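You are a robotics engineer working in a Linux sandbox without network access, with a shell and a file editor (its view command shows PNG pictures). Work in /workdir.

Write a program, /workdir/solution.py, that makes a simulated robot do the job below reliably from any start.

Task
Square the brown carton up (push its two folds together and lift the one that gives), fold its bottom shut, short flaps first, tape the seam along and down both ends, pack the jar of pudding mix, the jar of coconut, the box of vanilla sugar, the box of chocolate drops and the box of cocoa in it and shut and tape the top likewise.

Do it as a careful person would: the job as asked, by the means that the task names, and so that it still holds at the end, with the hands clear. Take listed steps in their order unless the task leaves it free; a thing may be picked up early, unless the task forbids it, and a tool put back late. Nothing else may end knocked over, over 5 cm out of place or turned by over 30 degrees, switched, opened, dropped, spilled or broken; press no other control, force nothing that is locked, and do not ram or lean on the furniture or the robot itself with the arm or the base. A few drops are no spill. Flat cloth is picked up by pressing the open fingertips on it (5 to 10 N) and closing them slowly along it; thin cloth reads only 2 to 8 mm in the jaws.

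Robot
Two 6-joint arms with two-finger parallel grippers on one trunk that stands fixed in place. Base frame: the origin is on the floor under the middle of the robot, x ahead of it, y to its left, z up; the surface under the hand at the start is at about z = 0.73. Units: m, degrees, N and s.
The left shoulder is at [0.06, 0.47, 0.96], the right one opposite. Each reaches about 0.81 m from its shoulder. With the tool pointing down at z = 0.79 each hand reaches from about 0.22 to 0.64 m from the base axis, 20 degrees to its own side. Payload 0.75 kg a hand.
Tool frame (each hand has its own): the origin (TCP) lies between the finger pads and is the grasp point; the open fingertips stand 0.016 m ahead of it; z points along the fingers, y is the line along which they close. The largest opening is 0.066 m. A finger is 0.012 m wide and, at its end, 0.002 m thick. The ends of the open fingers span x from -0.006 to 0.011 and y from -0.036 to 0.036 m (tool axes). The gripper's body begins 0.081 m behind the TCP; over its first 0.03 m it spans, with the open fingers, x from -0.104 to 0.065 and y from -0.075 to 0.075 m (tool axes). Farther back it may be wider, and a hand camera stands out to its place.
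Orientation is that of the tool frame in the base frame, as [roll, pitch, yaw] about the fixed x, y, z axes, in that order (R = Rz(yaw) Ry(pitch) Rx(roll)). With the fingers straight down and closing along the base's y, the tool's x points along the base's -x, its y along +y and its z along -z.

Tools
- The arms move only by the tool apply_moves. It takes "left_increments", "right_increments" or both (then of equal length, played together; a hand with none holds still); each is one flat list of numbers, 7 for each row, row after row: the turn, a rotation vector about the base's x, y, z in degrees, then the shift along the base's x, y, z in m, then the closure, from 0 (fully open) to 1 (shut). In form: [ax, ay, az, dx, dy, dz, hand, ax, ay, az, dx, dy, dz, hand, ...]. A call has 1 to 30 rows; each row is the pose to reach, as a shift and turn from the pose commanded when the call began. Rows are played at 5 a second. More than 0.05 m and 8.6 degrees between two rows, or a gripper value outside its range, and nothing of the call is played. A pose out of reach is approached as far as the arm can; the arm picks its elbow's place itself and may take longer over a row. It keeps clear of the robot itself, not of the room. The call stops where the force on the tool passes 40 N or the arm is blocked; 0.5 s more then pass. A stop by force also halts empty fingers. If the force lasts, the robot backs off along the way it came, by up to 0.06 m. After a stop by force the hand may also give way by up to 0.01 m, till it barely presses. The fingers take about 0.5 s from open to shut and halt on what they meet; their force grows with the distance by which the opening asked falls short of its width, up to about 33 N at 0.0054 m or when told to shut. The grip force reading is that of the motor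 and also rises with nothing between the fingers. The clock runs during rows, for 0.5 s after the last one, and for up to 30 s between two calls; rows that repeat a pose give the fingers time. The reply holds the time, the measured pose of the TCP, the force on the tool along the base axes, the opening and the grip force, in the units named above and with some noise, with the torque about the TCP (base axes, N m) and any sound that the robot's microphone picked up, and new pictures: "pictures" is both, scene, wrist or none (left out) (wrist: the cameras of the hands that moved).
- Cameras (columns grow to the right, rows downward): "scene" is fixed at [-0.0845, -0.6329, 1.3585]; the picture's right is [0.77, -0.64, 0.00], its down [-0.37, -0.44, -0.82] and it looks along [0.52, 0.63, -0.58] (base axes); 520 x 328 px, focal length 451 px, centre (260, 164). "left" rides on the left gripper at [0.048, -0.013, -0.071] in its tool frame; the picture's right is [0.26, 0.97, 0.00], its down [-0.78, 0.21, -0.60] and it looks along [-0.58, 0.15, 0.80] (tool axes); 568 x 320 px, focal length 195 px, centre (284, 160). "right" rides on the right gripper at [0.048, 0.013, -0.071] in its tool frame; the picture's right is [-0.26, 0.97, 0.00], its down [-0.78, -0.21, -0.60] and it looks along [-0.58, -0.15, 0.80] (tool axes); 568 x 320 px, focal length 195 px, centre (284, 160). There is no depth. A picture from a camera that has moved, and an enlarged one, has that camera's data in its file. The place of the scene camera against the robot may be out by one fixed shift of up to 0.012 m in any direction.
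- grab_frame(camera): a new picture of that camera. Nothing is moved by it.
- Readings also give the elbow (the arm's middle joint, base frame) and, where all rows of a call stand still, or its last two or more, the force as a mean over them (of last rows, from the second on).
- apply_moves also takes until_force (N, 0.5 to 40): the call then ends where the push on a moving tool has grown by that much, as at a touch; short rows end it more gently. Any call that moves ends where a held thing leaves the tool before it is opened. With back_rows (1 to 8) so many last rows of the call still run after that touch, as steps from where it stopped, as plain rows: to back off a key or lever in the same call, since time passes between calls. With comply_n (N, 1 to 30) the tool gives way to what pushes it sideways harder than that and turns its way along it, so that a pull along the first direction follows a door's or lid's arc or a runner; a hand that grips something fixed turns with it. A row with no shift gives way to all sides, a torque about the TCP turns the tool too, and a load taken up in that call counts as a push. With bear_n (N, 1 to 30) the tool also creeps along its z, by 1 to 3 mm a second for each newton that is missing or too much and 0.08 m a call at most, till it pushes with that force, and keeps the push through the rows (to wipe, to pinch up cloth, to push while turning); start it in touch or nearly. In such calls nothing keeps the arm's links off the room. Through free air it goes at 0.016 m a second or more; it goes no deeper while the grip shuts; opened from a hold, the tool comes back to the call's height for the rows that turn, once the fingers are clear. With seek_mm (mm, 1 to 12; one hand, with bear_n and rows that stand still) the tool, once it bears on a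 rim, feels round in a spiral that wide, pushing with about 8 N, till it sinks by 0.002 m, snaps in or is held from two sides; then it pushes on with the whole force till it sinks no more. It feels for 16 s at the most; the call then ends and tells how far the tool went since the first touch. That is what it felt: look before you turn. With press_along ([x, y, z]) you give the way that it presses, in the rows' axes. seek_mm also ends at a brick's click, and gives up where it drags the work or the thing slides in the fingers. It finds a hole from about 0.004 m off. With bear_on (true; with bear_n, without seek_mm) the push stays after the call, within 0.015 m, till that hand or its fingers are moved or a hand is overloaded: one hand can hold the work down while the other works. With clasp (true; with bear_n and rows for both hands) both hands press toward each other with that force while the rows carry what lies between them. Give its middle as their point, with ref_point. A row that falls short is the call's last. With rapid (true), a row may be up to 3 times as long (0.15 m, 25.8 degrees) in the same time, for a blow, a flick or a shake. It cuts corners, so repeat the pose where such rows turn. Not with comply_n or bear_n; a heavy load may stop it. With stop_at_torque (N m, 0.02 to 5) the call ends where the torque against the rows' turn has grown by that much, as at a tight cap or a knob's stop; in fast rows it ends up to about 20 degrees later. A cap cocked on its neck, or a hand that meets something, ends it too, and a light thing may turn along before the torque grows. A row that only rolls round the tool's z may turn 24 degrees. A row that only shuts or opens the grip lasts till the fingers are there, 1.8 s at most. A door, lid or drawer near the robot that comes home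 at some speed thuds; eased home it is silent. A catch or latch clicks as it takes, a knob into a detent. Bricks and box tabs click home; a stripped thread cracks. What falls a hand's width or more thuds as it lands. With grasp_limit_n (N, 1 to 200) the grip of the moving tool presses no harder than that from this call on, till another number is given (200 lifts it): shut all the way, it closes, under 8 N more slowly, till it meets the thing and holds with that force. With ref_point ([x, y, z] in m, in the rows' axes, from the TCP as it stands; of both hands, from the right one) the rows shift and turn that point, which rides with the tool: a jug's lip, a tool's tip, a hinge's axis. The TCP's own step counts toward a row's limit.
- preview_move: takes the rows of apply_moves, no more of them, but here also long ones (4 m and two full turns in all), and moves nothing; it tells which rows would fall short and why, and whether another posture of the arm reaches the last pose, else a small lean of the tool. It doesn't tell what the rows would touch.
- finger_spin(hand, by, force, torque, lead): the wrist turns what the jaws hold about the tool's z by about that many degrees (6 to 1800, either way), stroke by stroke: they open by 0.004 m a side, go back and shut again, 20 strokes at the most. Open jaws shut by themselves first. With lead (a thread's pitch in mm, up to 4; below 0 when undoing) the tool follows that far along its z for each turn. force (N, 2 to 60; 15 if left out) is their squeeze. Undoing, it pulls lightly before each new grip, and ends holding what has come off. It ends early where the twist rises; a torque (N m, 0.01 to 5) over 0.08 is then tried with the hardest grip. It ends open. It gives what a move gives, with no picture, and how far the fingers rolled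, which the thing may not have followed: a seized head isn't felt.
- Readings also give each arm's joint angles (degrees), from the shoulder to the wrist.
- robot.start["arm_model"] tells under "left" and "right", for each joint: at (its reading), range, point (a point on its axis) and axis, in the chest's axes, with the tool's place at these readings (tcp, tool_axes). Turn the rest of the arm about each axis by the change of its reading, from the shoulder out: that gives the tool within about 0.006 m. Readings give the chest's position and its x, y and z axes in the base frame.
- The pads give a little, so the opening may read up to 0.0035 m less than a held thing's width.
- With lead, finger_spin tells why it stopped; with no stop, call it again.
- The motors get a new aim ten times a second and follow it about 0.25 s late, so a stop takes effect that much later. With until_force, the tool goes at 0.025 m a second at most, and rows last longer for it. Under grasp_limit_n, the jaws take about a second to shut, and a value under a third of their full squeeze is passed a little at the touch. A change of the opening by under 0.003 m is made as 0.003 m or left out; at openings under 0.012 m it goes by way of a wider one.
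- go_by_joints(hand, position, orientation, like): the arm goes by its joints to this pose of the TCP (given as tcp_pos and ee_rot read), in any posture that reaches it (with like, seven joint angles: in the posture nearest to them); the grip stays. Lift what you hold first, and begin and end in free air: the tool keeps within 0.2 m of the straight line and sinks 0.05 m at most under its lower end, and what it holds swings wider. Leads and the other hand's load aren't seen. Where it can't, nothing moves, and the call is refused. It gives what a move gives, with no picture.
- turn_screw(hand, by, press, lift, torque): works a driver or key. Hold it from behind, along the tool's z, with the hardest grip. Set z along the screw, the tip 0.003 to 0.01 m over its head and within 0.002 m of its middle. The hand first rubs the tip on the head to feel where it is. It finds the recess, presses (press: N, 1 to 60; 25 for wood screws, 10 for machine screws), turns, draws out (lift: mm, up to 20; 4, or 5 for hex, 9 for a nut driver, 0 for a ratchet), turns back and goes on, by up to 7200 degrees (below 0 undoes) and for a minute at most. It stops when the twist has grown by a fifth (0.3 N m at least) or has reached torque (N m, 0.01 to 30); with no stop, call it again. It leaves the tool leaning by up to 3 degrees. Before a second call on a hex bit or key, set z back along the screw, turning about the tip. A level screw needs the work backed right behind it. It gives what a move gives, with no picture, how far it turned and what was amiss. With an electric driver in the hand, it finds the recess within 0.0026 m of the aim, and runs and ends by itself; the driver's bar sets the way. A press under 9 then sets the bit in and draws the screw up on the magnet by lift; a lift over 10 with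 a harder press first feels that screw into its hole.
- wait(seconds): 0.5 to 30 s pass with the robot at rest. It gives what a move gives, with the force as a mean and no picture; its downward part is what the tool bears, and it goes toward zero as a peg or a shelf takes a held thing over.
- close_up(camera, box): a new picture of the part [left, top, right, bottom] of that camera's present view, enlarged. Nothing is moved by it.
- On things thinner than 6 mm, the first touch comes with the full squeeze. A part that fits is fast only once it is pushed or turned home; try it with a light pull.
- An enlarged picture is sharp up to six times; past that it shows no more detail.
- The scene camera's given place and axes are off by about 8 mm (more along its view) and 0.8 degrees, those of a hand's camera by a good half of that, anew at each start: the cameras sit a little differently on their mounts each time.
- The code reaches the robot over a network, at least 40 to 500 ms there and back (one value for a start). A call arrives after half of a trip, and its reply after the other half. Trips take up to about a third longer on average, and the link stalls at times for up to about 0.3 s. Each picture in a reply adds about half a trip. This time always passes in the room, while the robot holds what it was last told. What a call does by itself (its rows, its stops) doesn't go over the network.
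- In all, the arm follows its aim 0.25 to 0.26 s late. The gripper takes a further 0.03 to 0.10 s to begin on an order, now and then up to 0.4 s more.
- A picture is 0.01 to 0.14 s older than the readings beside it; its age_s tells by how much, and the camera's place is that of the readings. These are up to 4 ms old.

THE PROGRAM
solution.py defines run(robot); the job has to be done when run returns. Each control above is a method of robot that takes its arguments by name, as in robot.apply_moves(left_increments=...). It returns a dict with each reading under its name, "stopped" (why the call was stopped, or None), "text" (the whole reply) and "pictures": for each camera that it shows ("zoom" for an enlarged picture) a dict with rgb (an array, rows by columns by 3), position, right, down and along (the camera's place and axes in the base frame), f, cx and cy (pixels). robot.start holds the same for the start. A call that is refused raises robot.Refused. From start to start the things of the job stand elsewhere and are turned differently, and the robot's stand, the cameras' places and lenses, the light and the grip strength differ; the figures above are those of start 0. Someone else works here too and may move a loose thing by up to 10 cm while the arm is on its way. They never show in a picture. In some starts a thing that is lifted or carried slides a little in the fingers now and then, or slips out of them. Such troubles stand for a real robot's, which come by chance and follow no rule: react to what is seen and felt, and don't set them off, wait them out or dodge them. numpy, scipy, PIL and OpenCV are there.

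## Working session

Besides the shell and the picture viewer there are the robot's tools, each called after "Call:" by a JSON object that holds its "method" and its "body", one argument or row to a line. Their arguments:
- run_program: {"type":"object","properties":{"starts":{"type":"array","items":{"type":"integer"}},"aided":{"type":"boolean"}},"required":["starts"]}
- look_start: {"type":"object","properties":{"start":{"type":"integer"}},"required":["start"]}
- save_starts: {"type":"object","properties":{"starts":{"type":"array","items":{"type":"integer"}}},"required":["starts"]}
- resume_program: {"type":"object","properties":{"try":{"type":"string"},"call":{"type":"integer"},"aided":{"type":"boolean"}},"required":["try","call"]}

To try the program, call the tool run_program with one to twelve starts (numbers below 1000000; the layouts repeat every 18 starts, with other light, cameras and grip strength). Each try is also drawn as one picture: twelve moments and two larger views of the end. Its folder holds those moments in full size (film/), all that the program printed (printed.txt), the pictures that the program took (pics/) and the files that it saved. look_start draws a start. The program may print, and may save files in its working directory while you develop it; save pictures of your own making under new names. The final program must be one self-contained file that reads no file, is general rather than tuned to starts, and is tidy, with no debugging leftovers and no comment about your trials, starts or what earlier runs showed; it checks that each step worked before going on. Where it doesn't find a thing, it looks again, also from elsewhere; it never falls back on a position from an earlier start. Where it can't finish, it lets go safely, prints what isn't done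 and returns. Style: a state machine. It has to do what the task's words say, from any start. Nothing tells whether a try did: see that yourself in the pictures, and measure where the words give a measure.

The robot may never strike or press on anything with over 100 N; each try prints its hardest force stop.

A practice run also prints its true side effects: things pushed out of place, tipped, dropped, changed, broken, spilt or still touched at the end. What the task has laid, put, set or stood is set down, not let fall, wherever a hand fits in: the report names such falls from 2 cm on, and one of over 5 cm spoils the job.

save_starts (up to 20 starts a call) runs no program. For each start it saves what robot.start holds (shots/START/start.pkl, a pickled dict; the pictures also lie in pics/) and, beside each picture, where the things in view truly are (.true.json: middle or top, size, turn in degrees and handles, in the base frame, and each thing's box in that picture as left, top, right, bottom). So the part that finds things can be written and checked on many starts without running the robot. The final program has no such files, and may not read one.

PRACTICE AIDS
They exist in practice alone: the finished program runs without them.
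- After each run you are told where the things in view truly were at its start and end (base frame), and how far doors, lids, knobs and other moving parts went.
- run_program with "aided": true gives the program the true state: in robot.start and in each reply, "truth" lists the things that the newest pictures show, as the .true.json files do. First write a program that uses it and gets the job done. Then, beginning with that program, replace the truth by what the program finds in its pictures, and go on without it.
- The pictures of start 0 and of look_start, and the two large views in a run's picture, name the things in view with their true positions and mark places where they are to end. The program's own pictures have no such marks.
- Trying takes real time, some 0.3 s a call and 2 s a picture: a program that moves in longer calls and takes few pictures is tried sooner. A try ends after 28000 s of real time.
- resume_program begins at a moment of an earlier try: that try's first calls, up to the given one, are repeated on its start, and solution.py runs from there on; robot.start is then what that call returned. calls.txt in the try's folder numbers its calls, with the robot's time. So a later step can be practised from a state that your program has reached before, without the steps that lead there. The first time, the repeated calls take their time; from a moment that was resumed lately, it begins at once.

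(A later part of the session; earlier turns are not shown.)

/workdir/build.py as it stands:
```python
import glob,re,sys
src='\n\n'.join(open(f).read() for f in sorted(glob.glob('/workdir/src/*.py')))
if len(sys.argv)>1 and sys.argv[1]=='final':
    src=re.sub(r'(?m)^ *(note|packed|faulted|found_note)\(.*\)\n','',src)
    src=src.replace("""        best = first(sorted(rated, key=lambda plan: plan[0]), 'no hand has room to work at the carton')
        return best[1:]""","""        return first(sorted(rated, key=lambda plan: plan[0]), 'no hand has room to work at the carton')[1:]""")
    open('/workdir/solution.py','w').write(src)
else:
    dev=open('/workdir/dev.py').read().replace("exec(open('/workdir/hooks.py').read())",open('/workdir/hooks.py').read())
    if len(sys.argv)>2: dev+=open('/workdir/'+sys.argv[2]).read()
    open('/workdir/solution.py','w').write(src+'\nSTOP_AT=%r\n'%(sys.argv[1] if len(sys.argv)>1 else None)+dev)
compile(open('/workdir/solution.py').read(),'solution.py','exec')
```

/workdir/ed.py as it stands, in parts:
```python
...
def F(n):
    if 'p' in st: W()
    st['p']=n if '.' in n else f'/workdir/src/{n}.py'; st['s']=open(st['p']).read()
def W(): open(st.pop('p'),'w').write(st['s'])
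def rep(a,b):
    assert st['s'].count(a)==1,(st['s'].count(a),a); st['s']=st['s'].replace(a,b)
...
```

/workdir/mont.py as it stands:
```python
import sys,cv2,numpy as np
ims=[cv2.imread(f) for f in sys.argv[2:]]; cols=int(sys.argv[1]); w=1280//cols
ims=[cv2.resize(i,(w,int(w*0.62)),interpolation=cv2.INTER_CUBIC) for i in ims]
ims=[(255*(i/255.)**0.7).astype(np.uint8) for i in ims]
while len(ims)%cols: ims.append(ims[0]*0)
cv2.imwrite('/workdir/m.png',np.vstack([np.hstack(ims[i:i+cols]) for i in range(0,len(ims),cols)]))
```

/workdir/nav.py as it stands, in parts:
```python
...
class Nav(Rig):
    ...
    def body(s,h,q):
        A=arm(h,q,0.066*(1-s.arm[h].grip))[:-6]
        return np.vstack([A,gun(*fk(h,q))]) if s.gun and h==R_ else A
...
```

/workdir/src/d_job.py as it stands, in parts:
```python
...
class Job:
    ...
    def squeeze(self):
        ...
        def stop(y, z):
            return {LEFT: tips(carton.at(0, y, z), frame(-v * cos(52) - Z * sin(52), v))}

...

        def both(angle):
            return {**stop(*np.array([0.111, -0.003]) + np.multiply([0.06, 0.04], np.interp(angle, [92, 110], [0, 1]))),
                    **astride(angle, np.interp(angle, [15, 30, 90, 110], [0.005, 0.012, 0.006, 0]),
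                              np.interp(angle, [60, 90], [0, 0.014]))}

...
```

```bash
cd /workdir; p=runs/098_start183/pics; python - <<'E'
import cv2,numpy as np
p='/workdir/runs/098_start183/pics/'
ims=[]
for n in ['217_scene','222_scene','247_scene','271_scene']:
    i=cv2.imread(p+n+'.png')[60:230,150:420]
    ims.append(cv2.resize(i,(640,400),interpolation=cv2.INTER_CUBIC))
for n in ['248_left','269_left']:
    ims.append(cv2.resize(cv2.imread(p+n+'.png'),(640,400)))
ims=[(255*(i/255.)**0.6).astype(np.uint8) for i in ims]
cv2.imwrite('m.png',np.vstack([np.hstack(ims[i:i+2]) for i in range(0,6,2)]))
E
for f in $(ls -d runs/08[2-9]_start* runs/07*_start*); do [ -f $f/log.txt ] && grep -m1 "bend" $f/log.txt | sed 's/[lrbf][BT]=[-0-9.]* //g' | sed "s|^|$f |"; done | cut -c1-190 | tail -50
```

```text
runs/072_start13    bend #183 126 120.2 | w=135.0 at [ 0.436 -0.171  2.04   5.517] | lag [  5.  18. -20.] [11. -9. 12.] F 20 28
runs/072_start3    bend #164 126 116.8 | w=135.0 at [ 0.414 -0.159  1.173  5.7  ] | lag [  6.  19. -19.] [ 11. -12.  10.] F 19 30
runs/072_start9    bend #213 126 117.0 | w=135.0 at [ 0.455 -0.116 -5.149  5.685] | lag [  5.  18. -17.] [ 9. -7.  8.] F 19 17
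runs/079_start0    bend #172 123 114.6 | w=127.7 at [ 0.428 -0.114  0.65   0.013] | lag [-2.  1. -1.] [1. 4. 6.] F 15 11
runs/079_start15    bend #155 123 115.6 | w=126.4 at [ 0.426 -0.155  2.69   0.034] | lag [-1. -0. -1.] [2. 1. 7.] F 17 10
runs/079_start17    bend #162 123 129.1 | w=122.8 at [ 0.444 -0.144 -1.583  2.757] | lag [ 11.  19. -12.] [13. -9. 20.] F 21 31
runs/079_start2    bend #158 123 117.6 | w=124.3 at [ 0.459 -0.07  -1.562  0.068] | lag [1. 2. 0.] [2. 7. 9.] F 12 16
runs/079_start4    bend #168 123 113.7 | w=128.2 at [ 0.437 -0.152 -1.83   0.153] | lag [-1.  1. -1.] [0. 4. 5.] F 17 14
runs/079_start5    bend #155 123 112.7 | w=128.5 at [ 0.429 -0.117 -1.149  0.103] | lag [-1. -0. -0.] [1. 2. 4.] F 17 14
runs/079_start6    bend #154 123 116.2 | w=126.5 at [ 0.442 -0.084  3.673  0.067] | lag [-0.  0. -0.] [2. 4. 7.] F 17 12
runs/079_start8    bend #182 123 113.6 | w=128.7 at [ 0.429 -0.133 -0.516  0.052] | lag [-2.  1. -0.] [1. 3. 5.] F 15 12
runs/082_start19    bend #184 123 113.6 | w=128.2 at [ 0.439 -0.048  2.362 45.234] | lag [0. 1. 3.] [1. 2. 5.] F 18 15
runs/082_start21    bend #177 123 119.3 | w=135.0 at [ 0.419 -0.159 -3.835  6.543] | lag [ 10.  18. -13.] [10. -9. 10.] F 20 28
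runs/082_start24    bend #161 123 113.3 | w=128.4 at [ 0.438 -0.09   4.252  0.029] | lag [ 0.  1. -0.] [2. 3. 4.] F 18 12
runs/082_start25    bend #188 123 127.6 | w=122.8 at [ 0.431 -0.147 -2.131  2.769] | lag [ 11.  19. -13.] [10. -7. 19.] F 19 32
runs/082_start27    bend #181 123 113.8 | w=127.8 at [ 0.444 -0.098 -3.79   0.066] | lag [-1.  1. -1.] [1. 4. 5.] F 14 11
runs/082_start28    bend #167 123 115.5 | w=125.7 at [ 0.426 -0.056  0.406  0.086] | lag [-1.  0. -1.] [2. 3. 6.] F 16 16
runs/082_start29    bend #159 123 115.2 | w=127.4 at [ 0.439 -0.126  0.553  0.017] | lag [-0.  1.  0.] [-0.  3.  6.] F 17 13
runs/082_start30    bend #197 123 126.6 | w=123.3 at [ 0.44  -0.136 -2.33   2.85 ] | lag [ 12.  20. -13.] [11. -9. 18.] F 21 32
runs/082_start31    bend #180 123 114.3 | w=130.4 at [ 0.426 -0.156  3.368  0.047] | lag [-0.  0.  0.] [1. 2. 5.] F 17 12
runs/082_start32    bend #190 123 115.1 | w=126.3 at [ 0.44  -0.16  -0.14   0.129] | lag [-0. -0. -0.] [2. 2. 6.] F 19 11
runs/082_start34    bend #157 123 115.7 | w=128.0 at [ 0.421 -0.131  2.386  0.104] | lag [1. 1. 0.] [-0.  3.  7.] F 14 12
runs/082_start35    bend #158 123 113.3 | w=128.4 at [ 0.431 -0.15   1.292  0.134] | lag [-1.  0.  3.] [2. 2. 4.] F 17 12
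runs/089_start36    bend #175 123 127.3 | w=124.1 at [ 0.442 -0.135 -1.264  2.864] | lag [  8.  20. -13.] [12. -8. 18.] F 20 31
runs/089_start38    bend #205 123 112.8 | w=130.4 at [ 0.436  0.005  0.087 77.212] | lag [-2.  1.  1.] [1. 3. 4.] F 15 14
runs/089_start40    bend #168 123 114.5 | w=128.6 at [ 0.44  -0.153  0.389  0.085] | lag [ 1.  0. -0.] [1. 3. 5.] F 17 15
runs/089_start41    bend #184 123 113.7 | w=128.5 at [ 0.426 -0.12   0.314  0.081] | lag [-1.  1. -1.] [2. 3. 5.] F 16 12
runs/089_start42    bend #174 123 116.7 | w=126.0 at [ 0.434 -0.087  4.699  0.048] | lag [-1.  2. -1.] [1. 4. 8.] F 16 12
runs/089_start43    bend #187 123 122.1 | w=135.0 at [ 0.436 -0.162 -1.357  6.271] | lag [  9.  17. -13.] [12. -8. 13.] F 17 20
runs/089_start44    bend #189 123 116.8 | w=125.6 at [ 0.431 -0.127  1.083  0.079] | lag [-1. -0.  1.] [-0.  4.  8.] F 15 11
runs/089_start46    bend #253 123 117.4 | w=124.6 at [ 0.433 -0.054 -0.752  0.048] | lag [-1.  1. -1.] [3. 2. 8.] F 17 15
runs/089_start48    bend #201 123 112.9 | w=128.0 at [ 0.436 -0.145 -0.979  0.024] | lag [-3. -1. -0.] [1. 1. 4.] F 17 12
runs/089_start49    bend #180 123 112.6 | w=130.1 at [ 0.421 -0.155  5.218  0.041] | lag [-0.  1. -1.] [1. 2. 4.] F 16 12
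runs/089_start51    bend #151 123 116.0 | w=126.7 at [ 0.433 -0.153  0.796  0.087] | lag [-2. -1. -0.] [2. 2. 7.] F 18 13
runs/089_start53    bend #155 123 114.8 | w=127.5 at [ 0.432 -0.146  1.71   0.035] | lag [-0.  1.  1.] [0. 3. 6.] F 18 12
```

View /workdir/m.png

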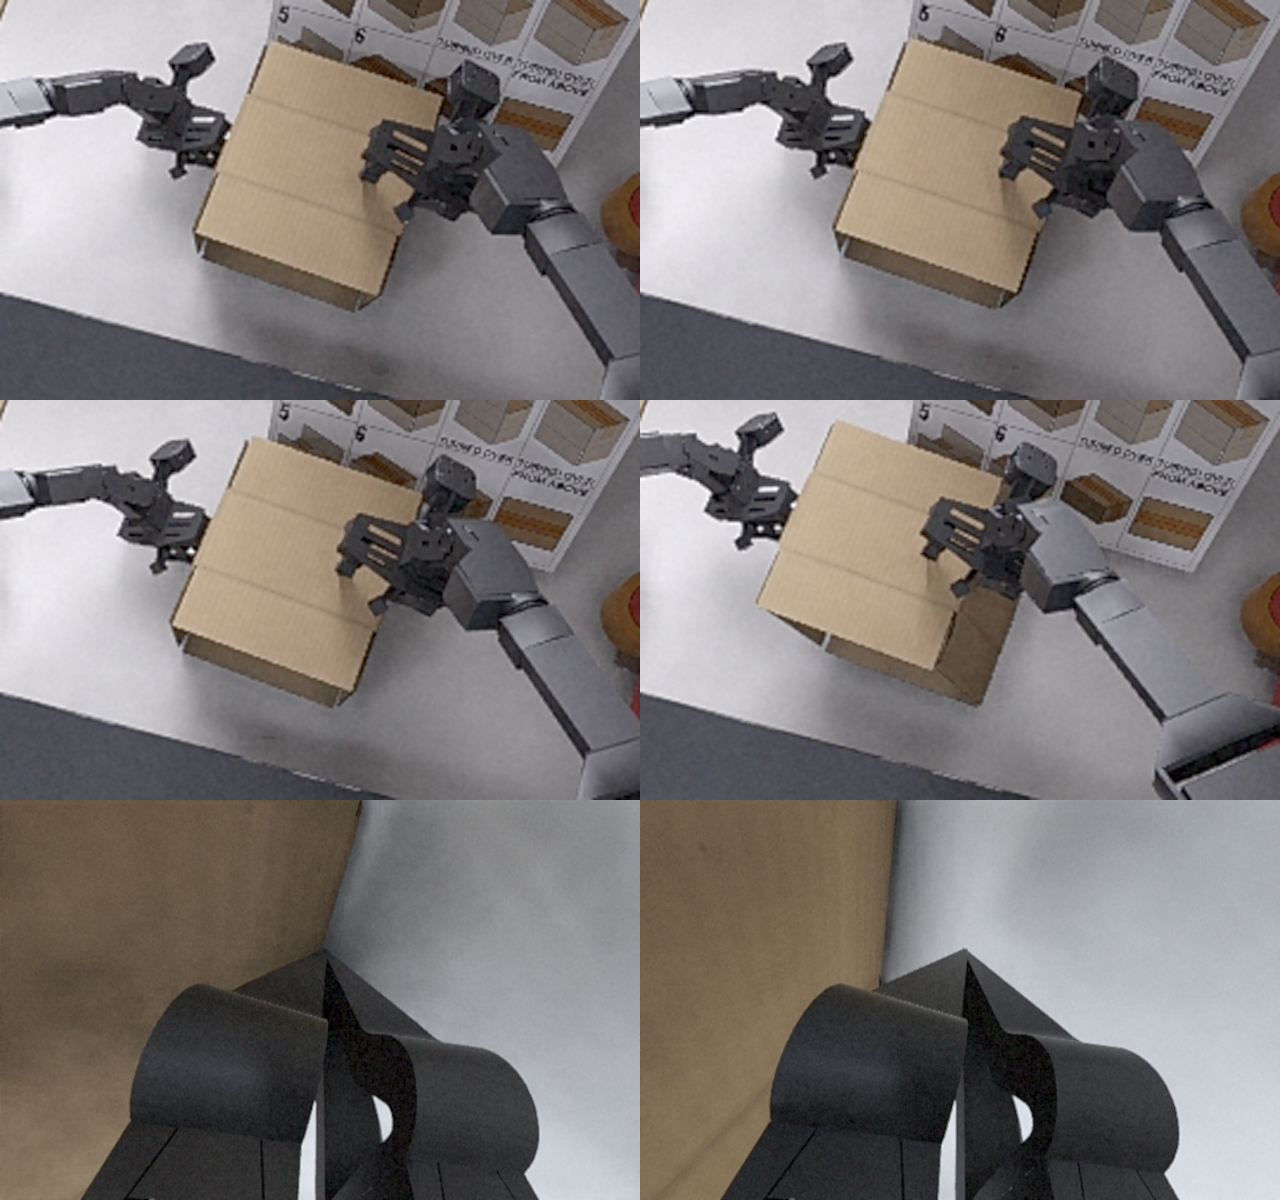

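```bash
cd /workdir; grep -n -B9 -A3 go_by_joints runs/096_start193/calls.txt | awk -F'[-:]' '{print $2}' | tr '\n' ';'; echo; ls runs/096_start193/pics/*.png | sed 's/.*\///' | awk -F_ '$1<240' | tr '\n' ' '; sed -n 135,172p src/d_job.py; grep -n "def pick" -A42 src/d_job.py
```

```text
1 0.9 s go_by_joints;2 1.8 s go_by_joints;3 4.1 s apply_moves;4 4.3 s grab_frame;5 4.5 s grab_frame;;79 159.1 s apply_moves;80 160.4 s apply_moves;81 161.9 s apply_moves;82 163.6 s apply_moves;83 167.5 s apply_moves;84 168.4 s apply_moves;85 169.9 s apply_moves;86 171.5 s apply_moves;87 173.2 s apply_moves;88 174.1 s go_by_joints;89 175.0 s go_by_joints;90 176.3 s apply_moves;91 177.2 s apply_moves;92 178.7 s apply_moves;;344 695.2 s apply_moves;345 696.1 s apply_moves;346 696.3 s grab_frame;347 697.7 s apply_moves;348 698.6 s apply_moves;349 699.9 s apply_moves;350 701.4 s apply_moves;351 704.0 s apply_moves;352 705.2 s apply_moves;353 706.1 s go_by_joints;354 707.1 s go_by_joints;355 707.3 s grab_frame;356 711.5 s apply_moves;357 711.7 s grab_frame;
000_left.png 000_right.png 000_scene.png 004_scene.png 005_left.png 006_right.png 010_right.png 013_right.png 015_right.png 017_right.png 020_right.png 023_right.png 026_right.png 028_left.png 032_left.png 035_left.png 037_left.png 040_left.png 043_left.png 047_left.png 050_left.png 053_left.png 055_left.png 058_left.png 060_left.png 064_left.png 079_left.png 096_left.png 119_left.png 135_left.png 149_scene.png 150_left.png 151_right.png 161_scene.png 162_left.png 163_right.png 173_scene.png 174_left.png 175_right.png 194_scene.png 195_left.png 196_right.png 214_scene.png 215_left.png 216_right.png 230_scene.png 231_left.png 232_right.png 234_scene.png 235_left.png 236_right.png         for hand, thing in lost.items():
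            self.search(thing, hand)
        for hand, (thing, _) in list(self.holding.items()):
            if thing is not self.gun:
                self.put_aside(hand)
        return self.resume

    def back_off(self, hand):
        """Draws a hand out of whatever it is in."""
        rig, arm = self.rig, self.rig.arm[hand]
        if norm(rig.pose(hand)[0] - arm.p) > 0.03:
            arm.adopt(rig.reading)
        if hand not in self.holding and 0.0015 < rig.opening(hand) < 0.01:
            rig.grip(hand, 0.04)
        for stage in range(5):
            if rig.room(hand, arm.q) > (0.015 if stage else 0.05):
                break
            ways = [Z, unit(Z + unit(SHOULDER[hand] - arm.p)), -arm.R[:, 2]]
            if hand not in self.holding and -arm.R[2, 2] < 0.82 and stage == 0:
                ways.reverse()
            goals = [Goal(arm.p + way * 0.05, arm.R) for way in ways]
            for goal in [goal for goal in goals if margin(joints_for(hand, *goal[:2], arm.q)) > 0][:1]:
                rig.go({hand: goal}, step=0.012)

    def finish(self):
        """Lets go safely, takes the hands clear and tells what is not done."""
        for action in (self.recover, self.retire) if len(self.done) < len(STEPS) else (self.retire,):
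            try:
                action()
            except Exception as trouble:
                print(f'finishing: {trouble}')
        undone = [step for step in STEPS if step not in self.done] + ['putting the tape gun back'] * int(self.gun_astray())
        print('Not done: ' + ', '.join(undone) if undone else 'The carton is packed, shut and taped.')

    def retire(self):
        if RIGHT in self.holding and self.holding[RIGHT][0] is self.gun:
            self.stow_gun()
        for hand in HANDS:
367:    def pick(self, thing, choose):
368-        """Takes a thing by the first grasp that choose() gives, after a last look from just over it."""
369-        rig, height = self.rig, 0.07 + 0.11 * thing.in_carton
370-        for _ in range(4):
371-            grasp, was = first(choose(), f'the {thing.name} cannot be grasped'), thing.place
372-            hand = grasp.hand
373-            rig.travel({hand: grasp.taking(was, height, OPEN)}, settle=1)
374-            if not self.sees(thing, self.sight.look(hand)):
375-                self.search(thing, hand)
376-            elif norm(thing.place[:2] - was[:2]) < 0.012 and abs(thing.place[2] - was[2]) < 10:
377-                break
378-        else:
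379-            raise Trouble(f'the {thing.name} does not stay where it is')
380-        rig.go({hand: grasp.taking(thing.place, 0.035)}, step=0.015, settle=1)
381-        rig.go({hand: grasp.taking(thing.place)}, step=0.012)
382-        if norm(rig.pose(hand)[0] - rig.arm[hand].p) > 0.012 or abs(rig.grip(hand, 0) - thing.waist) > 0.009:
383-            rig.grip(hand, OPEN)
384-            raise Trouble(f'the {thing.name} is not in the fingers')
385-        off = (rig.pose(hand)[0] - rig.arm[hand].p) @ rig.arm[hand].R * [1, 0, 1]
386-        note('grip', rig.opening(hand), off, look=False)
387-        lift = height + abs(grasp.askew[2, 0]) * thing.size[0] / 2
388-        grasp = grasp._replace(goal=shifted(grasp.goal, grasp.goal.R @ off))
389-        del rig.obstacles[thing.name]
390-        rig.arm[hand].load = moved(thing.balls, -grasp.goal.p @ grasp.goal.R, grasp.goal.R.T)
391-        self.holding[hand] = thing, grasp
392-        if thing is self.gun and self.gun_home is None:
393-            self.gun_home = thing.place
394-        rig.go(rig.by(hand, Z * lift), step=0.015)
395-        self.check_hold(hand)
396-        return grasp
397-
398-    def check_hold(self, hand):
399-        if self.rig.opening(hand) < EMPTY:
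400-            raise Trouble(f'the {self.holding[hand][0].name} has slipped from the fingers')
401-
402-    def let_go(self, hand, width):
403-        self.rig.arm[hand].load, self.rig.arm[hand].lever = np.zeros((0, 4)), np.zeros(3)
404-        thing, _ = self.holding.pop(hand)
405-        self.rig.grip(hand, width)
406-        return thing
407-
408-    def in_the_way(self, thing):
409-        return thing.place[1] < self.packing_place[1] + 0.23 or norm(thing.place[:2] - SHOULDER[LEFT][:2]) > 0.56
```

```bash
cd /workdir; p=runs/096_start193; python mont.py 2 $p/pics/079_left.png $p/pics/096_left.png $(ls $p/film/0[2-3]*.png); awk '$1>=72 && $1<=100' $p/calls.txt | tr '\n' ';'
```

```text
72 148.8 s apply_moves;73 150.3 s apply_moves;74 151.8 s apply_moves;75 155.6 s apply_moves;76 156.6 s apply_moves;77 156.8 s grab_frame;78 158.2 s apply_moves;79 159.1 s apply_moves;80 160.4 s apply_moves;81 161.9 s apply_moves;82 163.6 s apply_moves;83 167.5 s apply_moves;84 168.4 s apply_moves;85 169.9 s apply_moves;86 171.5 s apply_moves;87 173.2 s apply_moves;88 174.1 s go_by_joints;89 175.0 s go_by_joints;90 176.3 s apply_moves;91 177.2 s apply_moves;92 178.7 s apply_moves;93 180.0 s apply_moves;94 181.5 s apply_moves;95 183.0 s apply_moves;96 186.0 s apply_moves;97 186.2 s grab_frame;98 187.7 s apply_moves;99 188.7 s apply_moves;100 189.9 s apply_moves;
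```

View /workdir/m.png

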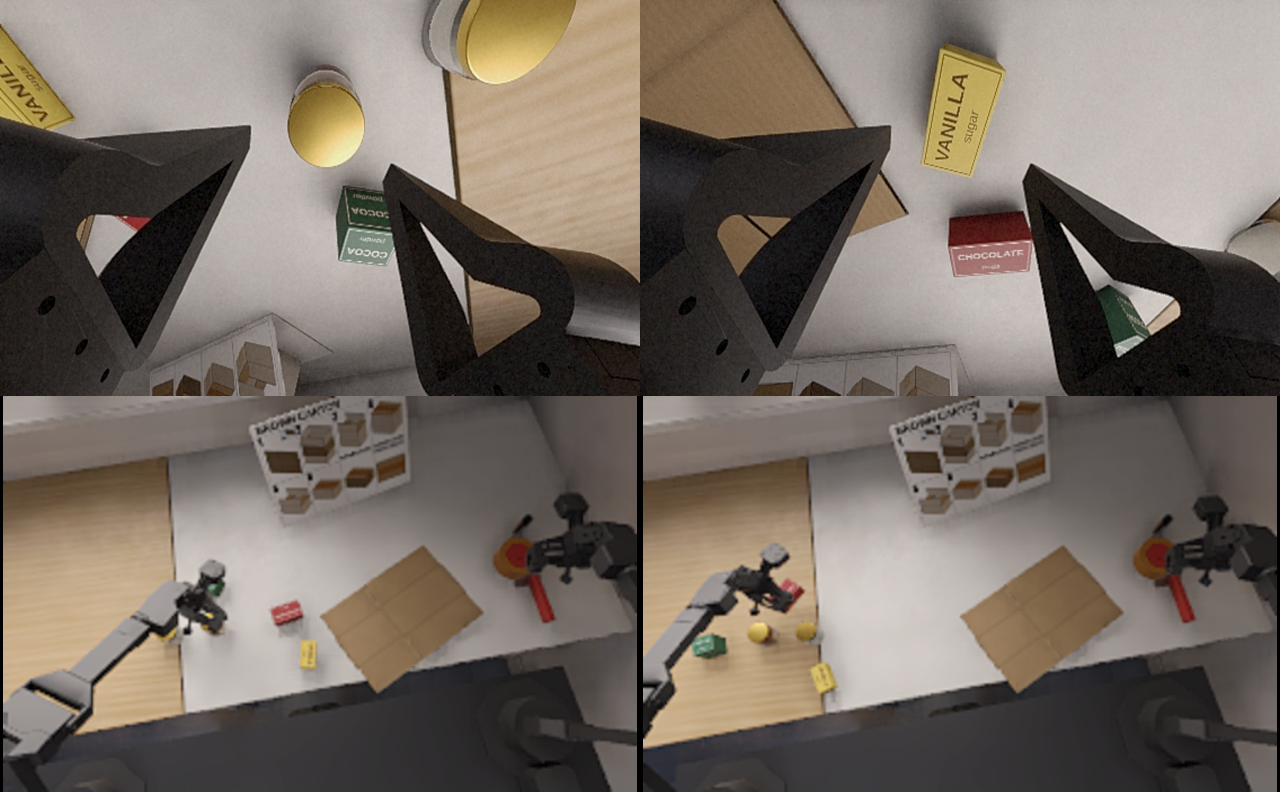

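```bash
cd /workdir; cp -r src src_096; python - <<'E'
from ed import *
F('d_job')
rep("""        def both(angle):
            return {**stop(*np.array([0.111, -0.003]) + np.multiply([0.06, 0.04], np.interp(angle, [92, 110], [0, 1]))),
""","""        def both(angle):
            \"\"\"The left hand gives way before the rising wall can meet the gripper's body.\"\"\"
            return {**stop(*np.array([0.111, -0.003]) + np.multiply([0.06, 0.04], np.interp(angle, [78, 100], [0, 1]))),
""")
W()
E
python build.py stand; diff src_096/d_job.py src/d_job.py
```

```text
602c602,603
<             return {**stop(*np.array([0.111, -0.003]) + np.multiply([0.06, 0.04], np.interp(angle, [92, 110], [0, 1]))),
---
>             """The left hand gives way before the rising wall can meet the gripper's body."""
>             return {**stop(*np.array([0.111, -0.003]) + np.multiply([0.06, 0.04], np.interp(angle, [78, 100], [0, 1]))),
```

Call:
{"method": "resume_program", "body": {
  "try": "097_start183",
  "call": 172,
  "aided": true
}}

```text
start 183: the program ran to its end; ended at 354 s after 25 calls; force stops 0; side effects: none; picture: runs/099_start183/film.png
truly, at the start (base frame, m): brown carton middle [0.294, -0.153, 0.732], turned -88.0 degrees; jar of pudding mix middle [0.489, 0.02, 0.763], turned -91.0 degrees; brown carton inside top [0.25, -0.155, 0.808], turned -88.0 degrees; jar of coconut middle [0.369, 0.117, 0.763], turned -114.0 degrees; box of vanilla sugar middle [0.352, 0.02, 0.748], turned -91.0 degrees; box of chocolate drops middle [0.548, 0.14, 0.749], turned 109.0 degrees; box of cocoa middle [0.339, 0.207, 0.761], turned -154.0 degrees; carton leaflet middle [0.637, -0.24, 0.863], turned -91.0 degrees; brown carton back top flap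 middle [0.389, -0.299, 0.741], turned to 0.0 degrees (shut 90.0, open 0.0); brown carton back wall middle [0.3, -0.303, 0.741], turned to 178.0 degrees (shut 90.0, open 0.0); brown carton front top flap middle [0.383, -0.149, 0.732], turned to 0.0 degrees (shut 90.0, open 0.0); brown carton left top flap middle [0.378, -0.114, 0.738], turned to 0.0 degrees (shut 90.0, open 0.0); brown carton back bottom flap middle [0.211, -0.306, 0.741], turned to 0.0 degrees (shut 90.0, open 0.0); brown carton left wall middle [0.293, -0.118, 0.738], turned to 2.0 degrees (shut 90.0, open 0.0); red tape gun middle [0.465, -0.576, 0.759], turned -8.0 degrees; brown carton left bottom flap middle [0.208, -0.121, 0.738], turned to 0.0 degrees (shut 90.0, open 0.0)
truly, at the end (base frame, m): brown carton middle [0.412, -0.137, 0.732], turned -94.0 degrees; jar of pudding mix middle [0.571, 0.487, 0.763], turned -43.0 degrees; jar of coconut middle [0.468, 0.424, 0.763], turned -72.0 degrees; box of vanilla sugar middle [0.289, 0.306, 0.748], turned -69.0 degrees; box of chocolate drops middle [0.468, 0.563, 0.749], turned 156.0 degrees; brown carton back bottom flap middle [0.324, -0.123, 0.885], turned to 0.3 degrees (shut 90.0, open 0.0); brown carton back wall middle [0.412, -0.129, 0.885], turned to 87.3 degrees (shut 90.0, open 0.0); brown carton right bottom flap middle [0.319, -0.238, 0.808], turned to 0.6 degrees (shut 90.0, open 0.0); brown carton left bottom flap middle [0.336, -0.015, 0.809], turned to -0.4 degrees (shut 90.0, open 0.0); brown carton left wall middle [0.42, -0.022, 0.809], turned to 92.7 degrees (shut 90.0, open 0.0); brown carton right wall middle [0.404, -0.245, 0.809], turned to 92.7 degrees (shut 90.0, open 0.0); brown carton back top flap middle [0.501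, -0.136, 0.885], turned to 0.0 degrees (shut 90.0, open 0.0); brown carton left top flap middle [0.505, -0.027, 0.808], turned to -0.6 degrees (shut 90.0, open 0.0); brown carton right top flap middle [0.489, -0.25, 0.808], turned to 0.9 degrees (shut 90.0, open 0.0); brown carton front bottom flap middle [0.323, -0.13, 0.732], turned to 0.1 degrees (shut 90.0, open 0.0); carton leaflet middle [0.64, -0.24, 0.863], turned -92.0 degrees
truly, parts that move: brown carton back top flap turns from 90 (shut) to 0 (open) degrees: 0 at the start, 0 to 0 on the way, 0 at the end; brown carton back wall turns from 90 (shut) to 0 (open) degrees: 178 at the start, 45 to 178 on the way, 87.3 at the end; brown carton front top flap turns from 90 (shut) to 0 (open) degrees: 0 at the start, 0 to 1.2 on the way, 0.1 at the end; brown carton left top flap turns from 90 (shut) to 0 (open) degrees: 0 at the start, -0.7 to 0 on the way, -0.6 at the end; brown carton back bottom flap turns from 90 (shut) to 0 (open) degrees: 0 at the start, 0 to 0.3 on the way, 0.3 at the end; brown carton left wall turns from 90 (shut) to 0 (open) degrees: 2 at the start, 2 to 135 on the way, 92.7 at the end; brown carton left bottom flap turns from 90 (shut) to 0 (open) degrees: 0 at the start, -0.4 to 0 on the way, -0.4 at the end; brown carton front bottom flap turns from 90 (shut) to 0 (open) degrees: -0.3 at the start, -0.3 to 0.1 on the way, 0.1 at the end
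```

Call:
{"method": "run_program", "body": {
  "starts": [25,30,36,43],
  "aided": true
}}

```text
start 25: the program ran to its end; ended at 481 s after 269 calls; force stops 2, the hardest at 40 N; side effects: none; picture: runs/100_start25/film.png
truly, at the start (base frame, m): jar of pudding mix middle [0.548, 0.126, 0.763], turned -38.0 degrees; brown carton inside top [0.38, -0.284, 0.808], turned -117.0 degrees; jar of coconut middle [0.451, 0.047, 0.763], turned 145.0 degrees; box of vanilla sugar middle [0.618, -0.118, 0.748], turned 135.0 degrees; box of chocolate drops middle [0.367, 0.157, 0.749], turned -112.0 degrees; box of cocoa middle [0.375, -0.092, 0.761], turned -116.0 degrees; brown carton left wall middle [0.435, -0.273, 0.738], turned to 2.0 degrees (shut 90.0, open 0.0); brown carton back wall middle [0.353, -0.438, 0.741], turned to 178.0 degrees (shut 90.0, open 0.0); brown carton left top flap middle [0.511, -0.311, 0.738], turned to 0.0 degrees (shut 90.0, open 0.0); brown carton front top flap middle [0.499, -0.344, 0.732], turned to 0.0 degrees (shut 90.0, open 0.0); brown carton back top flap middle [0.432, -0.478, 0.741], turned to 0.0 degrees (shut 90.0, open 0.0); brown carton left bottom flap middle [0.359, -0.235, 0.738], turned to 0.0 degrees (shut 90.0, open 0.0); brown carton front bottom flap middle [0.34, -0.264, 0.732], turned to 0.0 degrees (shut 90.0, open 0.0); brown carton back bottom flap middle [0.273, -0.398, 0.741], turned to 0.0 degrees (shut 90.0, open 0.0)
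truly, at the end (base frame, m): brown carton middle [0.445, 0.117, 0.732], turned -93.0 degrees; jar of pudding mix middle [0.322, 0.301, 0.763], turned -65.0 degrees; brown carton inside top [0.401, 0.119, 0.808], turned -93.0 degrees; jar of coconut middle [0.465, 0.445, 0.763], turned -173.0 degrees; box of vanilla sugar middle [0.341, 0.423, 0.748], turned -91.0 degrees; box of chocolate drops middle [0.432, 0.318, 0.749], turned -90.0 degrees; box of cocoa middle [0.47, 0.583, 0.761], turned -17.0 degrees; brown carton left bottom flap middle [0.363, 0.172, 0.779], turned to -0.3 degrees (shut 90.0, open 0.0); brown carton left wall middle [0.448, 0.167, 0.779], turned to 35.4 degrees (shut 90.0, open 0.0); brown carton left top flap middle [0.533, 0.163, 0.779], turned to -0.6 degrees (shut 90.0, open 0.0); brown carton front bottom flap middle [0.356, 0.122, 0.732], turned to 0.1 degrees (shut 90.0, open 0.0); red tape gun middle [0.558, -0.69, 0.759], turned 13.0 degrees; brown carton right bottom flap middle [0.351, -0.05, 0.776], turned to 0.2 degrees (shut 90.0, open 0.0)
truly, parts that move: brown carton left wall turns from 90 (shut) to 0 (open) degrees: 2 at the start, 2 to 90.6 on the way, 35.4 at the end; brown carton back wall turns from 90 (shut) to 0 (open) degrees: 178 at the start, 89.4 to 178 on the way, 144.6 at the end; brown carton left top flap turns from 90 (shut) to 0 (open) degrees: 0 at the start, -0.6 to 0 on the way, -0.6 at the end; brown carton front top flap turns from 90 (shut) to 0 (open) degrees: 0 at the start, 0 to 1.3 on the way, 0.8 at the end; brown carton back top flap turns from 90 (shut) to 0 (open) degrees: 0 at the start, 0 to 0.1 on the way, 0.1 at the end; brown carton left bottom flap turns from 90 (shut) to 0 (open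) degrees: 0 at the start, -9.2 to 0.1 on the way, -0.3 at the end; brown carton front bottom flap turns from 90 (shut) to 0 (open) degrees: 0 at the start, -4.4 to 0.1 on the way, 0.1 at the end; brown carton back bottom flap turns from 90 (shut) to 0 (open) degrees: 0 at the start, -3.3 to 0.7 on the way, 0.7 at the end

start 30: the program ran to its end; ended at 382 s after 211 calls; force stops 0; side effects: none; picture: runs/100_start30/film.png
truly, at the start (base frame, m): jar of pudding mix middle [0.446, 0.033, 0.763], turned -50.0 degrees; brown carton inside top [0.355, -0.201, 0.808], turned -103.0 degrees; jar of coconut middle [0.326, 0.256, 0.763], turned 143.0 degrees; box of vanilla sugar middle [0.569, -0.057, 0.748], turned -37.0 degrees; box of chocolate drops middle [0.565, 0.143, 0.749], turned 172.0 degrees; box of cocoa middle [0.327, 0.155, 0.761], turned 54.0 degrees; brown carton left bottom flap middle [0.323, -0.158, 0.738], turned to 0.0 degrees (shut 90.0, open 0.0); brown carton front bottom flap middle [0.312, -0.191, 0.732], turned to 0.0 degrees (shut 90.0, open 0.0); brown carton left wall middle [0.406, -0.176, 0.738], turned to 2.0 degrees (shut 90.0, open 0.0); brown carton back bottom flap middle [0.279, -0.338, 0.741], turned to 0.0 degrees (shut 90.0, open 0.0); brown carton left top flap middle [0.489, -0.195, 0.738], turned to 0.0 degrees (shut 90.0, open 0.0); brown carton back wall middle [0.366, -0.357, 0.741], turned to 178.0 degrees (shut 90.0, open 0.0); brown carton front top flap middle [0.485, -0.23, 0.732], turned to 0.0 degrees (shut 90.0, open 0.0); brown carton back top flap middle [0.452, -0.376, 0.741], turned to 0.0 degrees (shut 90.0, open 0.0)
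truly, at the end (base frame, m): brown carton middle [0.437, -0.137, 0.732], turned -91.0 degrees; jar of pudding mix middle [0.331, 0.346, 0.763], turned -27.0 degrees; jar of coconut middle [0.45, 0.308, 0.763], turned 159.0 degrees; box of vanilla sugar middle [0.565, 0.488, 0.748], turned 116.0 degrees; box of cocoa middle [0.467, 0.428, 0.761], turned 97.0 degrees; brown carton back bottom flap middle [0.348, -0.129, 0.885], turned to 0.5 degrees (shut 90.0, open 0.0); brown carton back wall middle [0.437, -0.131, 0.885], turned to 87.8 degrees (shut 90.0, open 0.0); brown carton right bottom flap middle [0.35, -0.244, 0.808], turned to 0.4 degrees (shut 90.0, open 0.0); brown carton left bottom flap middle [0.354, -0.02, 0.809], turned to -0.5 degrees (shut 90.0, open 0.0); brown carton left wall middle [0.439, -0.022, 0.809], turned to 92.2 degrees (shut 90.0, open 0.0); brown carton right wall middle [0.435, -0.246, 0.809], turned to 92.2 degrees (shut 90.0, open 0.0); brown carton back top flap middle [0.526, -0.132, 0.885], turned to 0.0 degrees (shut 90.0, open 0.0); brown carton left top flap middle [0.524, -0.023, 0.809], turned to -0.5 degrees (shut 90.0, open 0.0); brown carton right top flap middle [0.52, -0.246, 0.808], turned to 0.7 degrees (shut 90.0, open 0.0); brown carton front bottom flap middle [0.348, -0.135, 0.732], turned to 0.0 degrees (shut 90.0, open 0.0)
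truly, parts that move: brown carton left bottom flap turns from 90 (shut) to 0 (open) degrees: 0 at the start, -7.8 to 0.3 on the way, -0.5 at the end; brown carton front bottom flap turns from 90 (shut) to 0 (open) degrees: 0 at the start, -3.8 to 0.1 on the way, 0 at the end; brown carton left wall turns from 90 (shut) to 0 (open) degrees: 2 at the start, 2 to 135 on the way, 92.2 at the end; brown carton back bottom flap turns from 90 (shut) to 0 (open) degrees: 0 at the start, -3 to 0.5 on the way, 0.5 at the end; brown carton left top flap turns from 90 (shut) to 0 (open) degrees: 0 at the start, -0.5 to 0 on the way, -0.5 at the end; brown carton back wall turns from 90 (shut) to 0 (open) degrees: 178 at the start, 45 to 178 on the way, 87.8 at the end; brown carton front top flap turns from 90 (shut) to 0 (open) degrees: 0 at the start, 0 to 1.4 on the way, 1.2 at the end; brown carton back top flap turns from 90 (shut) to 0 (open) degrees: 0 at the start, 0 to 0 on the way, 0 at the end

start 36: the program ran to its end; ended at 407 s after 208 calls; force stops 1, the hardest at 40 N; side effects: none; picture: runs/100_start36/film.png
truly, at the start (base frame, m): brown carton middle [0.425, -0.115, 0.732], turned -90.0 degrees; jar of pudding mix middle [0.321, 0.073, 0.763], turned -173.0 degrees; brown carton inside top [0.38, -0.115, 0.808], turned -90.0 degrees; jar of coconut middle [0.484, 0.299, 0.763], turned 58.0 degrees; box of vanilla sugar middle [0.42, 0.051, 0.748], turned 165.0 degrees; box of chocolate drops middle [0.613, 0.134, 0.749], turned -14.0 degrees; box of cocoa middle [0.597, -0.011, 0.761], turned 145.0 degrees; brown carton left bottom flap middle [0.34, -0.08, 0.738], turned to 0.0 degrees (shut 90.0, open 0.0); brown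 carton front bottom flap middle [0.336, -0.115, 0.732], turned to 0.0 degrees (shut 90.0, open 0.0); brown carton back bottom flap middle [0.336, -0.265, 0.741], turned to 0.0 degrees (shut 90.0, open 0.0); brown carton left wall middle [0.425, -0.08, 0.738], turned to 2.0 degrees (shut 90.0, open 0.0); brown carton back wall middle [0.425, -0.265, 0.741], turned to 178.0 degrees (shut 90.0, open 0.0); brown carton left top flap middle [0.51, -0.08, 0.738], turned to 0.0 degrees (shut 90.0, open 0.0); brown carton front top flap middle [0.514, -0.115, 0.732], turned to 0.0 degrees (shut 90.0, open 0.0); brown carton back top flap middle [0.514, -0.265, 0.741], turned to 0.0 degrees (shut 90.0, open 0.0)
truly, at the end (base frame, m): brown carton middle [0.436, -0.062, 0.732], turned -95.0 degrees; jar of pudding mix middle [0.491, 0.418, 0.763], turned -123.0 degrees; jar of coconut middle [0.484, 0.299, 0.763], turned 58.0 degrees; box of vanilla sugar middle [0.351, 0.299, 0.748], turned -176.0 degrees; box of chocolate drops middle [0.47, 0.558, 0.749], turned 30.0 degrees; box of cocoa middle [0.351, 0.417, 0.761], turned -138.0 degrees; brown carton back bottom flap middle [0.348, -0.047, 0.885], turned to 0.4 degrees (shut 90.0, open 0.0); brown carton back wall middle [0.436, -0.054, 0.885], turned to 87.0 degrees (shut 90.0, open 0.0); brown carton right bottom flap middle [0.342, -0.162, 0.808], turned to 0.5 degrees (shut 90.0, open 0.0); brown carton left bottom flap middle [0.361, 0.061, 0.808], turned to -0.4 degrees (shut 90.0, open 0.0); brown carton right wall middle [0.427, -0.17, 0.809], turned to 93.0 degrees (shut 90.0, open 0.0); brown carton left wall middle [0.445, 0.053, 0.808], turned to 93.0 degrees (shut 90.0, open 0.0); brown carton back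 top flap middle [0.525, -0.061, 0.885], turned to 0.0 degrees (shut 90.0, open 0.0); brown carton right top flap middle [0.512, -0.176, 0.808], turned to 0.8 degrees (shut 90.0, open 0.0); brown carton left top flap middle [0.53, 0.047, 0.808], turned to -0.5 degrees (shut 90.0, open 0.0); brown carton front bottom flap middle [0.347, -0.055, 0.732], turned to 0.9 degrees (shut 90.0, open 0.0)
truly, parts that move: brown carton left bottom flap turns from 90 (shut) to 0 (open) degrees: 0 at the start, -7.3 to 0.4 on the way, -0.4 at the end; brown carton front bottom flap turns from 90 (shut) to 0 (open) degrees: 0 at the start, -3.9 to 1 on the way, 0.9 at the end; brown carton back bottom flap turns from 90 (shut) to 0 (open) degrees: 0 at the start, -3.2 to 0.5 on the way, 0.4 at the end; brown carton left wall turns from 90 (shut) to 0 (open) degrees: 2 at the start, 2 to 135 on the way, 93 at the end; brown carton back wall turns from 90 (shut) to 0 (open) degrees: 178 at the start, 45 to 178 on the way, 87 at the end; brown carton left top flap turns from 90 (shut) to 0 (open) degrees: 0 at the start, -0.6 to 0 on the way, -0.5 at the end; brown carton front top flap turns from 90 (shut) to 0 (open) degrees: 0 at the start, 0 to 1.6 on the way, 1.1 at the end; brown carton back top flap turns from 90 (shut) to 0 (open) degrees: 0 at the start, 0 to 0 on the way, 0 at the end

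start 43: the program ran to its end; ended at 445 s after 272 calls; force stops 2, the hardest at 40 N; side effects: none; picture: runs/100_start43/film.png
truly, at the start (base frame, m): brown carton middle [0.42, -0.304, 0.732], turned -117.0 degrees; jar of pudding mix middle [0.548, 0.126, 0.763], turned -38.0 degrees; brown carton inside top [0.38, -0.284, 0.808], turned -117.0 degrees; jar of coconut middle [0.451, 0.047, 0.763], turned 145.0 degrees; box of vanilla sugar middle [0.618, -0.118, 0.748], turned 135.0 degrees; box of chocolate drops middle [0.367, 0.157, 0.749], turned -112.0 degrees; box of cocoa middle [0.375, -0.092, 0.761], turned -116.0 degrees; brown carton back bottom flap middle [0.273, -0.398, 0.741], turned to 0.0 degrees (shut 90.0, open 0.0); brown carton back wall middle [0.353, -0.438, 0.741], turned to 178.0 degrees (shut 90.0, open 0.0); brown carton front bottom flap middle [0.34, -0.264, 0.732], turned to 0.0 degrees (shut 90.0, open 0.0); brown carton left bottom flap middle [0.359, -0.235, 0.738], turned to 0.0 degrees (shut 90.0, open 0.0); brown carton left wall middle [0.435, -0.273, 0.738], turned to 2.0 degrees (shut 90.0, open 0.0); brown carton back top flap middle [0.432, -0.478, 0.741], turned to 0.0 degrees (shut 90.0, open 0.0); brown carton front top flap middle [0.499, -0.344, 0.732], turned to 0.0 degrees (shut 90.0, open 0.0); brown carton left top flap middle [0.511, -0.311, 0.738], turned to 0.0 degrees (shut 90.0, open 0.0)
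truly, at the end (base frame, m): brown carton middle [0.462, 0.137, 0.732], turned -93.0 degrees; jar of pudding mix middle [0.323, 0.303, 0.763], turned -43.0 degrees; brown carton inside top [0.417, 0.139, 0.808], turned -93.0 degrees; jar of coconut middle [0.463, 0.446, 0.763], turned -173.0 degrees; box of vanilla sugar middle [0.542, 0.365, 0.748], turned -92.0 degrees; box of chocolate drops middle [0.422, 0.313, 0.752], turned -84.0 degrees; box of cocoa middle [0.464, 0.583, 0.761], turned -26.0 degrees; brown carton left bottom flap middle [0.38, 0.193, 0.781], turned to -0.1 degrees (shut 90.0, open 0.0); brown carton left wall middle [0.465, 0.188, 0.78], turned to 37.1 degrees (shut 90.0, open 0.0); brown carton front bottom flap middle [0.373, 0.142, 0.732], turned to 0.6 degrees (shut 90.0, open 0.0); brown carton left top flap middle [0.55, 0.183, 0.781], turned to -0.4 degrees (shut 90.0, open 0.0); red tape gun middle [0.558, -0.69, 0.759], turned 13.0 degrees
truly, parts that move: brown carton back bottom flap turns from 90 (shut) to 0 (open) degrees: 0 at the start, -3.2 to 0.6 on the way, 0.6 at the end; brown carton back wall turns from 90 (shut) to 0 (open) degrees: 178 at the start, 90.6 to 178 on the way, 142.9 at the end; brown carton front bottom flap turns from 90 (shut) to 0 (open) degrees: 0 at the start, -4.8 to 0.6 on the way, 0.6 at the end; brown carton left bottom flap turns from 90 (shut) to 0 (open) degrees: 0 at the start, -8.3 to 0.1 on the way, -0.1 at the end; brown carton left wall turns from 90 (shut) to 0 (open) degrees: 2 at the start, 2 to 89.4 on the way, 37.1 at the end; brown carton back top flap turns from 90 (shut) to 0 (open) degrees: 0 at the start, 0 to 0 on the way, 0 at the end; brown carton front top flap turns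 from 90 (shut) to 0 (open) degrees: 0 at the start, 0 to 1.4 on the way, 1.2 at the end; brown carton left top flap turns from 90 (shut) to 0 (open) degrees: 0 at the start, -0.5 to 0 on the way, -0.4 at the end
```

```bash
cd /workdir; cp final_096.py solution.py; for f in runs/099_start183 runs/100_start25 runs/100_start30 runs/100_start36 runs/100_start43; do echo "#### $f"; grep -A60 "== squeeze" $f/log.txt | sed 's/[lrbf][BT]=[-0-9.]* //g' | grep -v "^--" | grep -v "^== judge\|^== recover\|^== squeeze" | cut -c1-170 | head -16; done
```

```text
#### runs/099_start183
   bend #181 123 115.5 | w=127.9 at [ 0.412 -0.138 -4.411  0.106] | lag [ 0.  2. -0.] [0. 3. 6.] F 17 15
   bend #183 125 113.0 | w=130.7 at [ 0.414 -0.139 -4.607  0.93 ] | lag [ 3.  4. -1.] [2. 2. 7.] F 15 17
   bend #185 127 108.8 | w=135.0 at [ 0.414 -0.143 -4.554  2.282] | lag [ 3.  6. -0.] [ 2. -0.  6.] F 12 17
   bend #187 129 108.8 | w=135.0 at [ 0.415 -0.142 -4.447  2.272] | lag [ 4.  7. -1.] [ 3. -2.  9.] F 13 23
   bend #189 131 108.5 | w=135.0 at [ 0.417 -0.141 -4.355  2.279] | lag [ 6.  8. -1.] [ 4. -4. 12.] F 12 30
   measured #196 lying q 0.68/1 [ 0.412 -0.144] [-5. 93.] err [-0.  -7.7 -0.6] w=92.7
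== END stand call 197 t 354 real 73 cpu 1
#### runs/100_start25
   STOP call 185 stopped in row 5 (right hand): the force on the tool passed its limit at 40 N (the readings are from after the stop); the commanded pose is now the measu
squeeze: stopped in row 5 (right hand): the force on the tool passed its limit at 40 N (the readings are from after the stop); the commanded pose is now the measured one
   measured #194 lying q 0.21NO/4 [ 0.437 -0.148] [-3. 16.] err [126.2 -47.6 -42.6] w=35.2
   measured #198 lying q 0.85/4 [ 0.441 -0.048] [-6. 36.] err [11.5 -2.  -0.9] w=35.2
   STOP call 205 stopped in row 1 (right hand): the force on the tool passed its limit at 40 N (the readings are from after the stop); the commanded pose is now the measu
squeeze: stopped in row 1 (right hand): the force on the tool passed its limit at 40 N (the readings are from after the stop); the commanded pose is now the measured one
   measured #215 lying q 0.83/4 [0.461 0.083] [-6. 40.] err [ 9.1 -2.  -0.2] w=39.3
squeeze: the right arm cannot follow its path
   measured #231 lying q 0.72/1 [0.455 0.092] [-5. 25.] err [10.9 -2.5 -0.9] w=24.3
squeeze: the right arm cannot follow its path
   measured #247 lying q 0.76/1 [0.456 0.102] [-5. 32.] err [11.  -2.3 -0.8] w=31.6
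squeeze: the right arm cannot follow its path
   measured #263 lying q 0.71/1 [0.456 0.115] [-4. 36.] err [10.8 -2.5 -0.6] w=35.4
giving up: squeezing has failed 5 times
== finish call 264 t 472 real 668 cpu 20
Not done: squaring the carton up, shutting the bottom, taping the bottom, packing the jar of pudding mix, packing the jar of coconut, packing the box of vanilla sugar, pa
#### runs/100_start30
   bend #193 123 113.4 | w=127.9 at [ 0.437 -0.139 -1.179  0.062] | lag [2. 2. 1.] [1. 2. 4.] F 16 12
   bend #195 125 111.2 | w=129.5 at [ 0.437 -0.139 -1.483  0.348] | lag [3. 3. 1.] [1. 1. 5.] F 15 16
   bend #197 127 108.5 | w=132.3 at [ 0.438 -0.141 -1.574  1.251] | lag [5. 5. 1.] [ 2. -1.  6.] F 13 17
   bend #199 129 106.0 | w=135.0 at [ 0.439 -0.144 -1.36   2.03 ] | lag [6. 6. 1.] [ 3. -3.  6.] F 14 22
   bend #201 131 106.0 | w=135.0 at [ 0.44  -0.142 -1.247  2.094] | lag [7. 7. 0.] [ 5. -4. 10.] F 13 25
   bend #203 133 105.9 | w=135.0 at [ 0.442 -0.141 -1.22   2.1  ] | lag [8. 9. 0.] [ 6. -6. 13.] F 13 29
   measured #210 lying q 0.73/1 [ 0.436 -0.145] [-2. 92.] err [-0.9 -8.9 -0.6] w=92.2
== END stand call 211 t 382 real 559 cpu 18
#### runs/100_start36
   STOP call 175 stopped in row 1 (right hand): the force on the tool passed its limit at 40 N (the readings are from after the stop); the commanded pose is now the measu
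squeeze: stopped in row 1 (right hand): the force on the tool passed its limit at 40 N (the readings are from after the stop); the commanded pose is now the measured one
   measured #184 lying q 0.81/4 [ 0.431 -0.056] [-5. 55.] err [-3.9  0.6  0.4] w=54.8
   bend #192 123 116.8 | w=126.7 at [ 0.436 -0.057 -5.278  0.113] | lag [1. 0. 0.] [1. 4. 8.] F 15 15
   bend #194 125 113.8 | w=129.7 at [ 0.437 -0.059 -5.184  1.   ] | lag [3. 3. 0.] [2. 4. 8.] F 14 19
   bend #196 127 111.7 | w=132.6 at [ 0.438 -0.061 -5.167  1.832] | lag [4. 4. 0.] [3. 2. 9.] F 14 19
   bend #198 129 108.8 | w=135.0 at [ 0.439 -0.063 -4.93   2.652] | lag [4. 6. 0.] [4. 0. 9.] F 14 23
   bend #200 131 108.7 | w=135.0 at [ 0.44  -0.062 -4.706  2.582] | lag [ 5.  7. -0.] [ 5. -1. 12.] F 12 27
   measured #207 lying q 0.85/1 [ 0.432 -0.061] [-4. 94.] err [-3.1  1.2  0.3] w=93.0
== END stand call 208 t 407 real 588 cpu 17
#### runs/100_start43
   STOP call 192 stopped in row 5 (right hand): the force on the tool passed its limit at 40 N (the readings are from after the stop); the commanded pose is now the measu
squeeze: stopped in row 5 (right hand): the force on the tool passed its limit at 40 N (the readings are from after the stop); the commanded pose is now the measured one
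   measured #201 lying q 0.82/4 [0.456 0.   ] [-5. 35.] err [12.8 -5.  -1.5] w=35.1
   STOP call 208 stopped in row 1 (right hand): the force on the tool passed its limit at 40 N (the readings are from after the stop); the commanded pose is now the measu
squeeze: stopped in row 1 (right hand): the force on the tool passed its limit at 40 N (the readings are from after the stop); the commanded pose is now the measured one
   measured #218 lying q 0.85/4 [0.472 0.124] [-3. 38.] err [10.4 -4.  -0. ] w=37.1
squeeze: the right arm cannot follow its path
   measured #234 lying q 0.86/1 [0.471 0.123] [-3. 34.] err [13.9 -4.4 -0.8] w=33.3
squeeze: the right arm cannot follow its path
   measured #250 lying q 0.85/1 [0.473 0.128] [-3. 39.] err [13.  -4.2  0. ] w=38.6
squeeze: the right arm cannot follow its path
   measured #266 lying q 0.85/1 [0.475 0.132] [-4. 38.] err [13.8 -4.5 -0.5] w=37.1
giving up: squeezing has failed 5 times
== finish call 267 t 437 real 637 cpu 20
Not done: squaring the carton up, shutting the bottom, taping the bottom, packing the jar of pudding mix, packing the jar of coconut, packing the box of vanilla sugar, pa
== END None call 272 t 445 real 645 cpu 20
```

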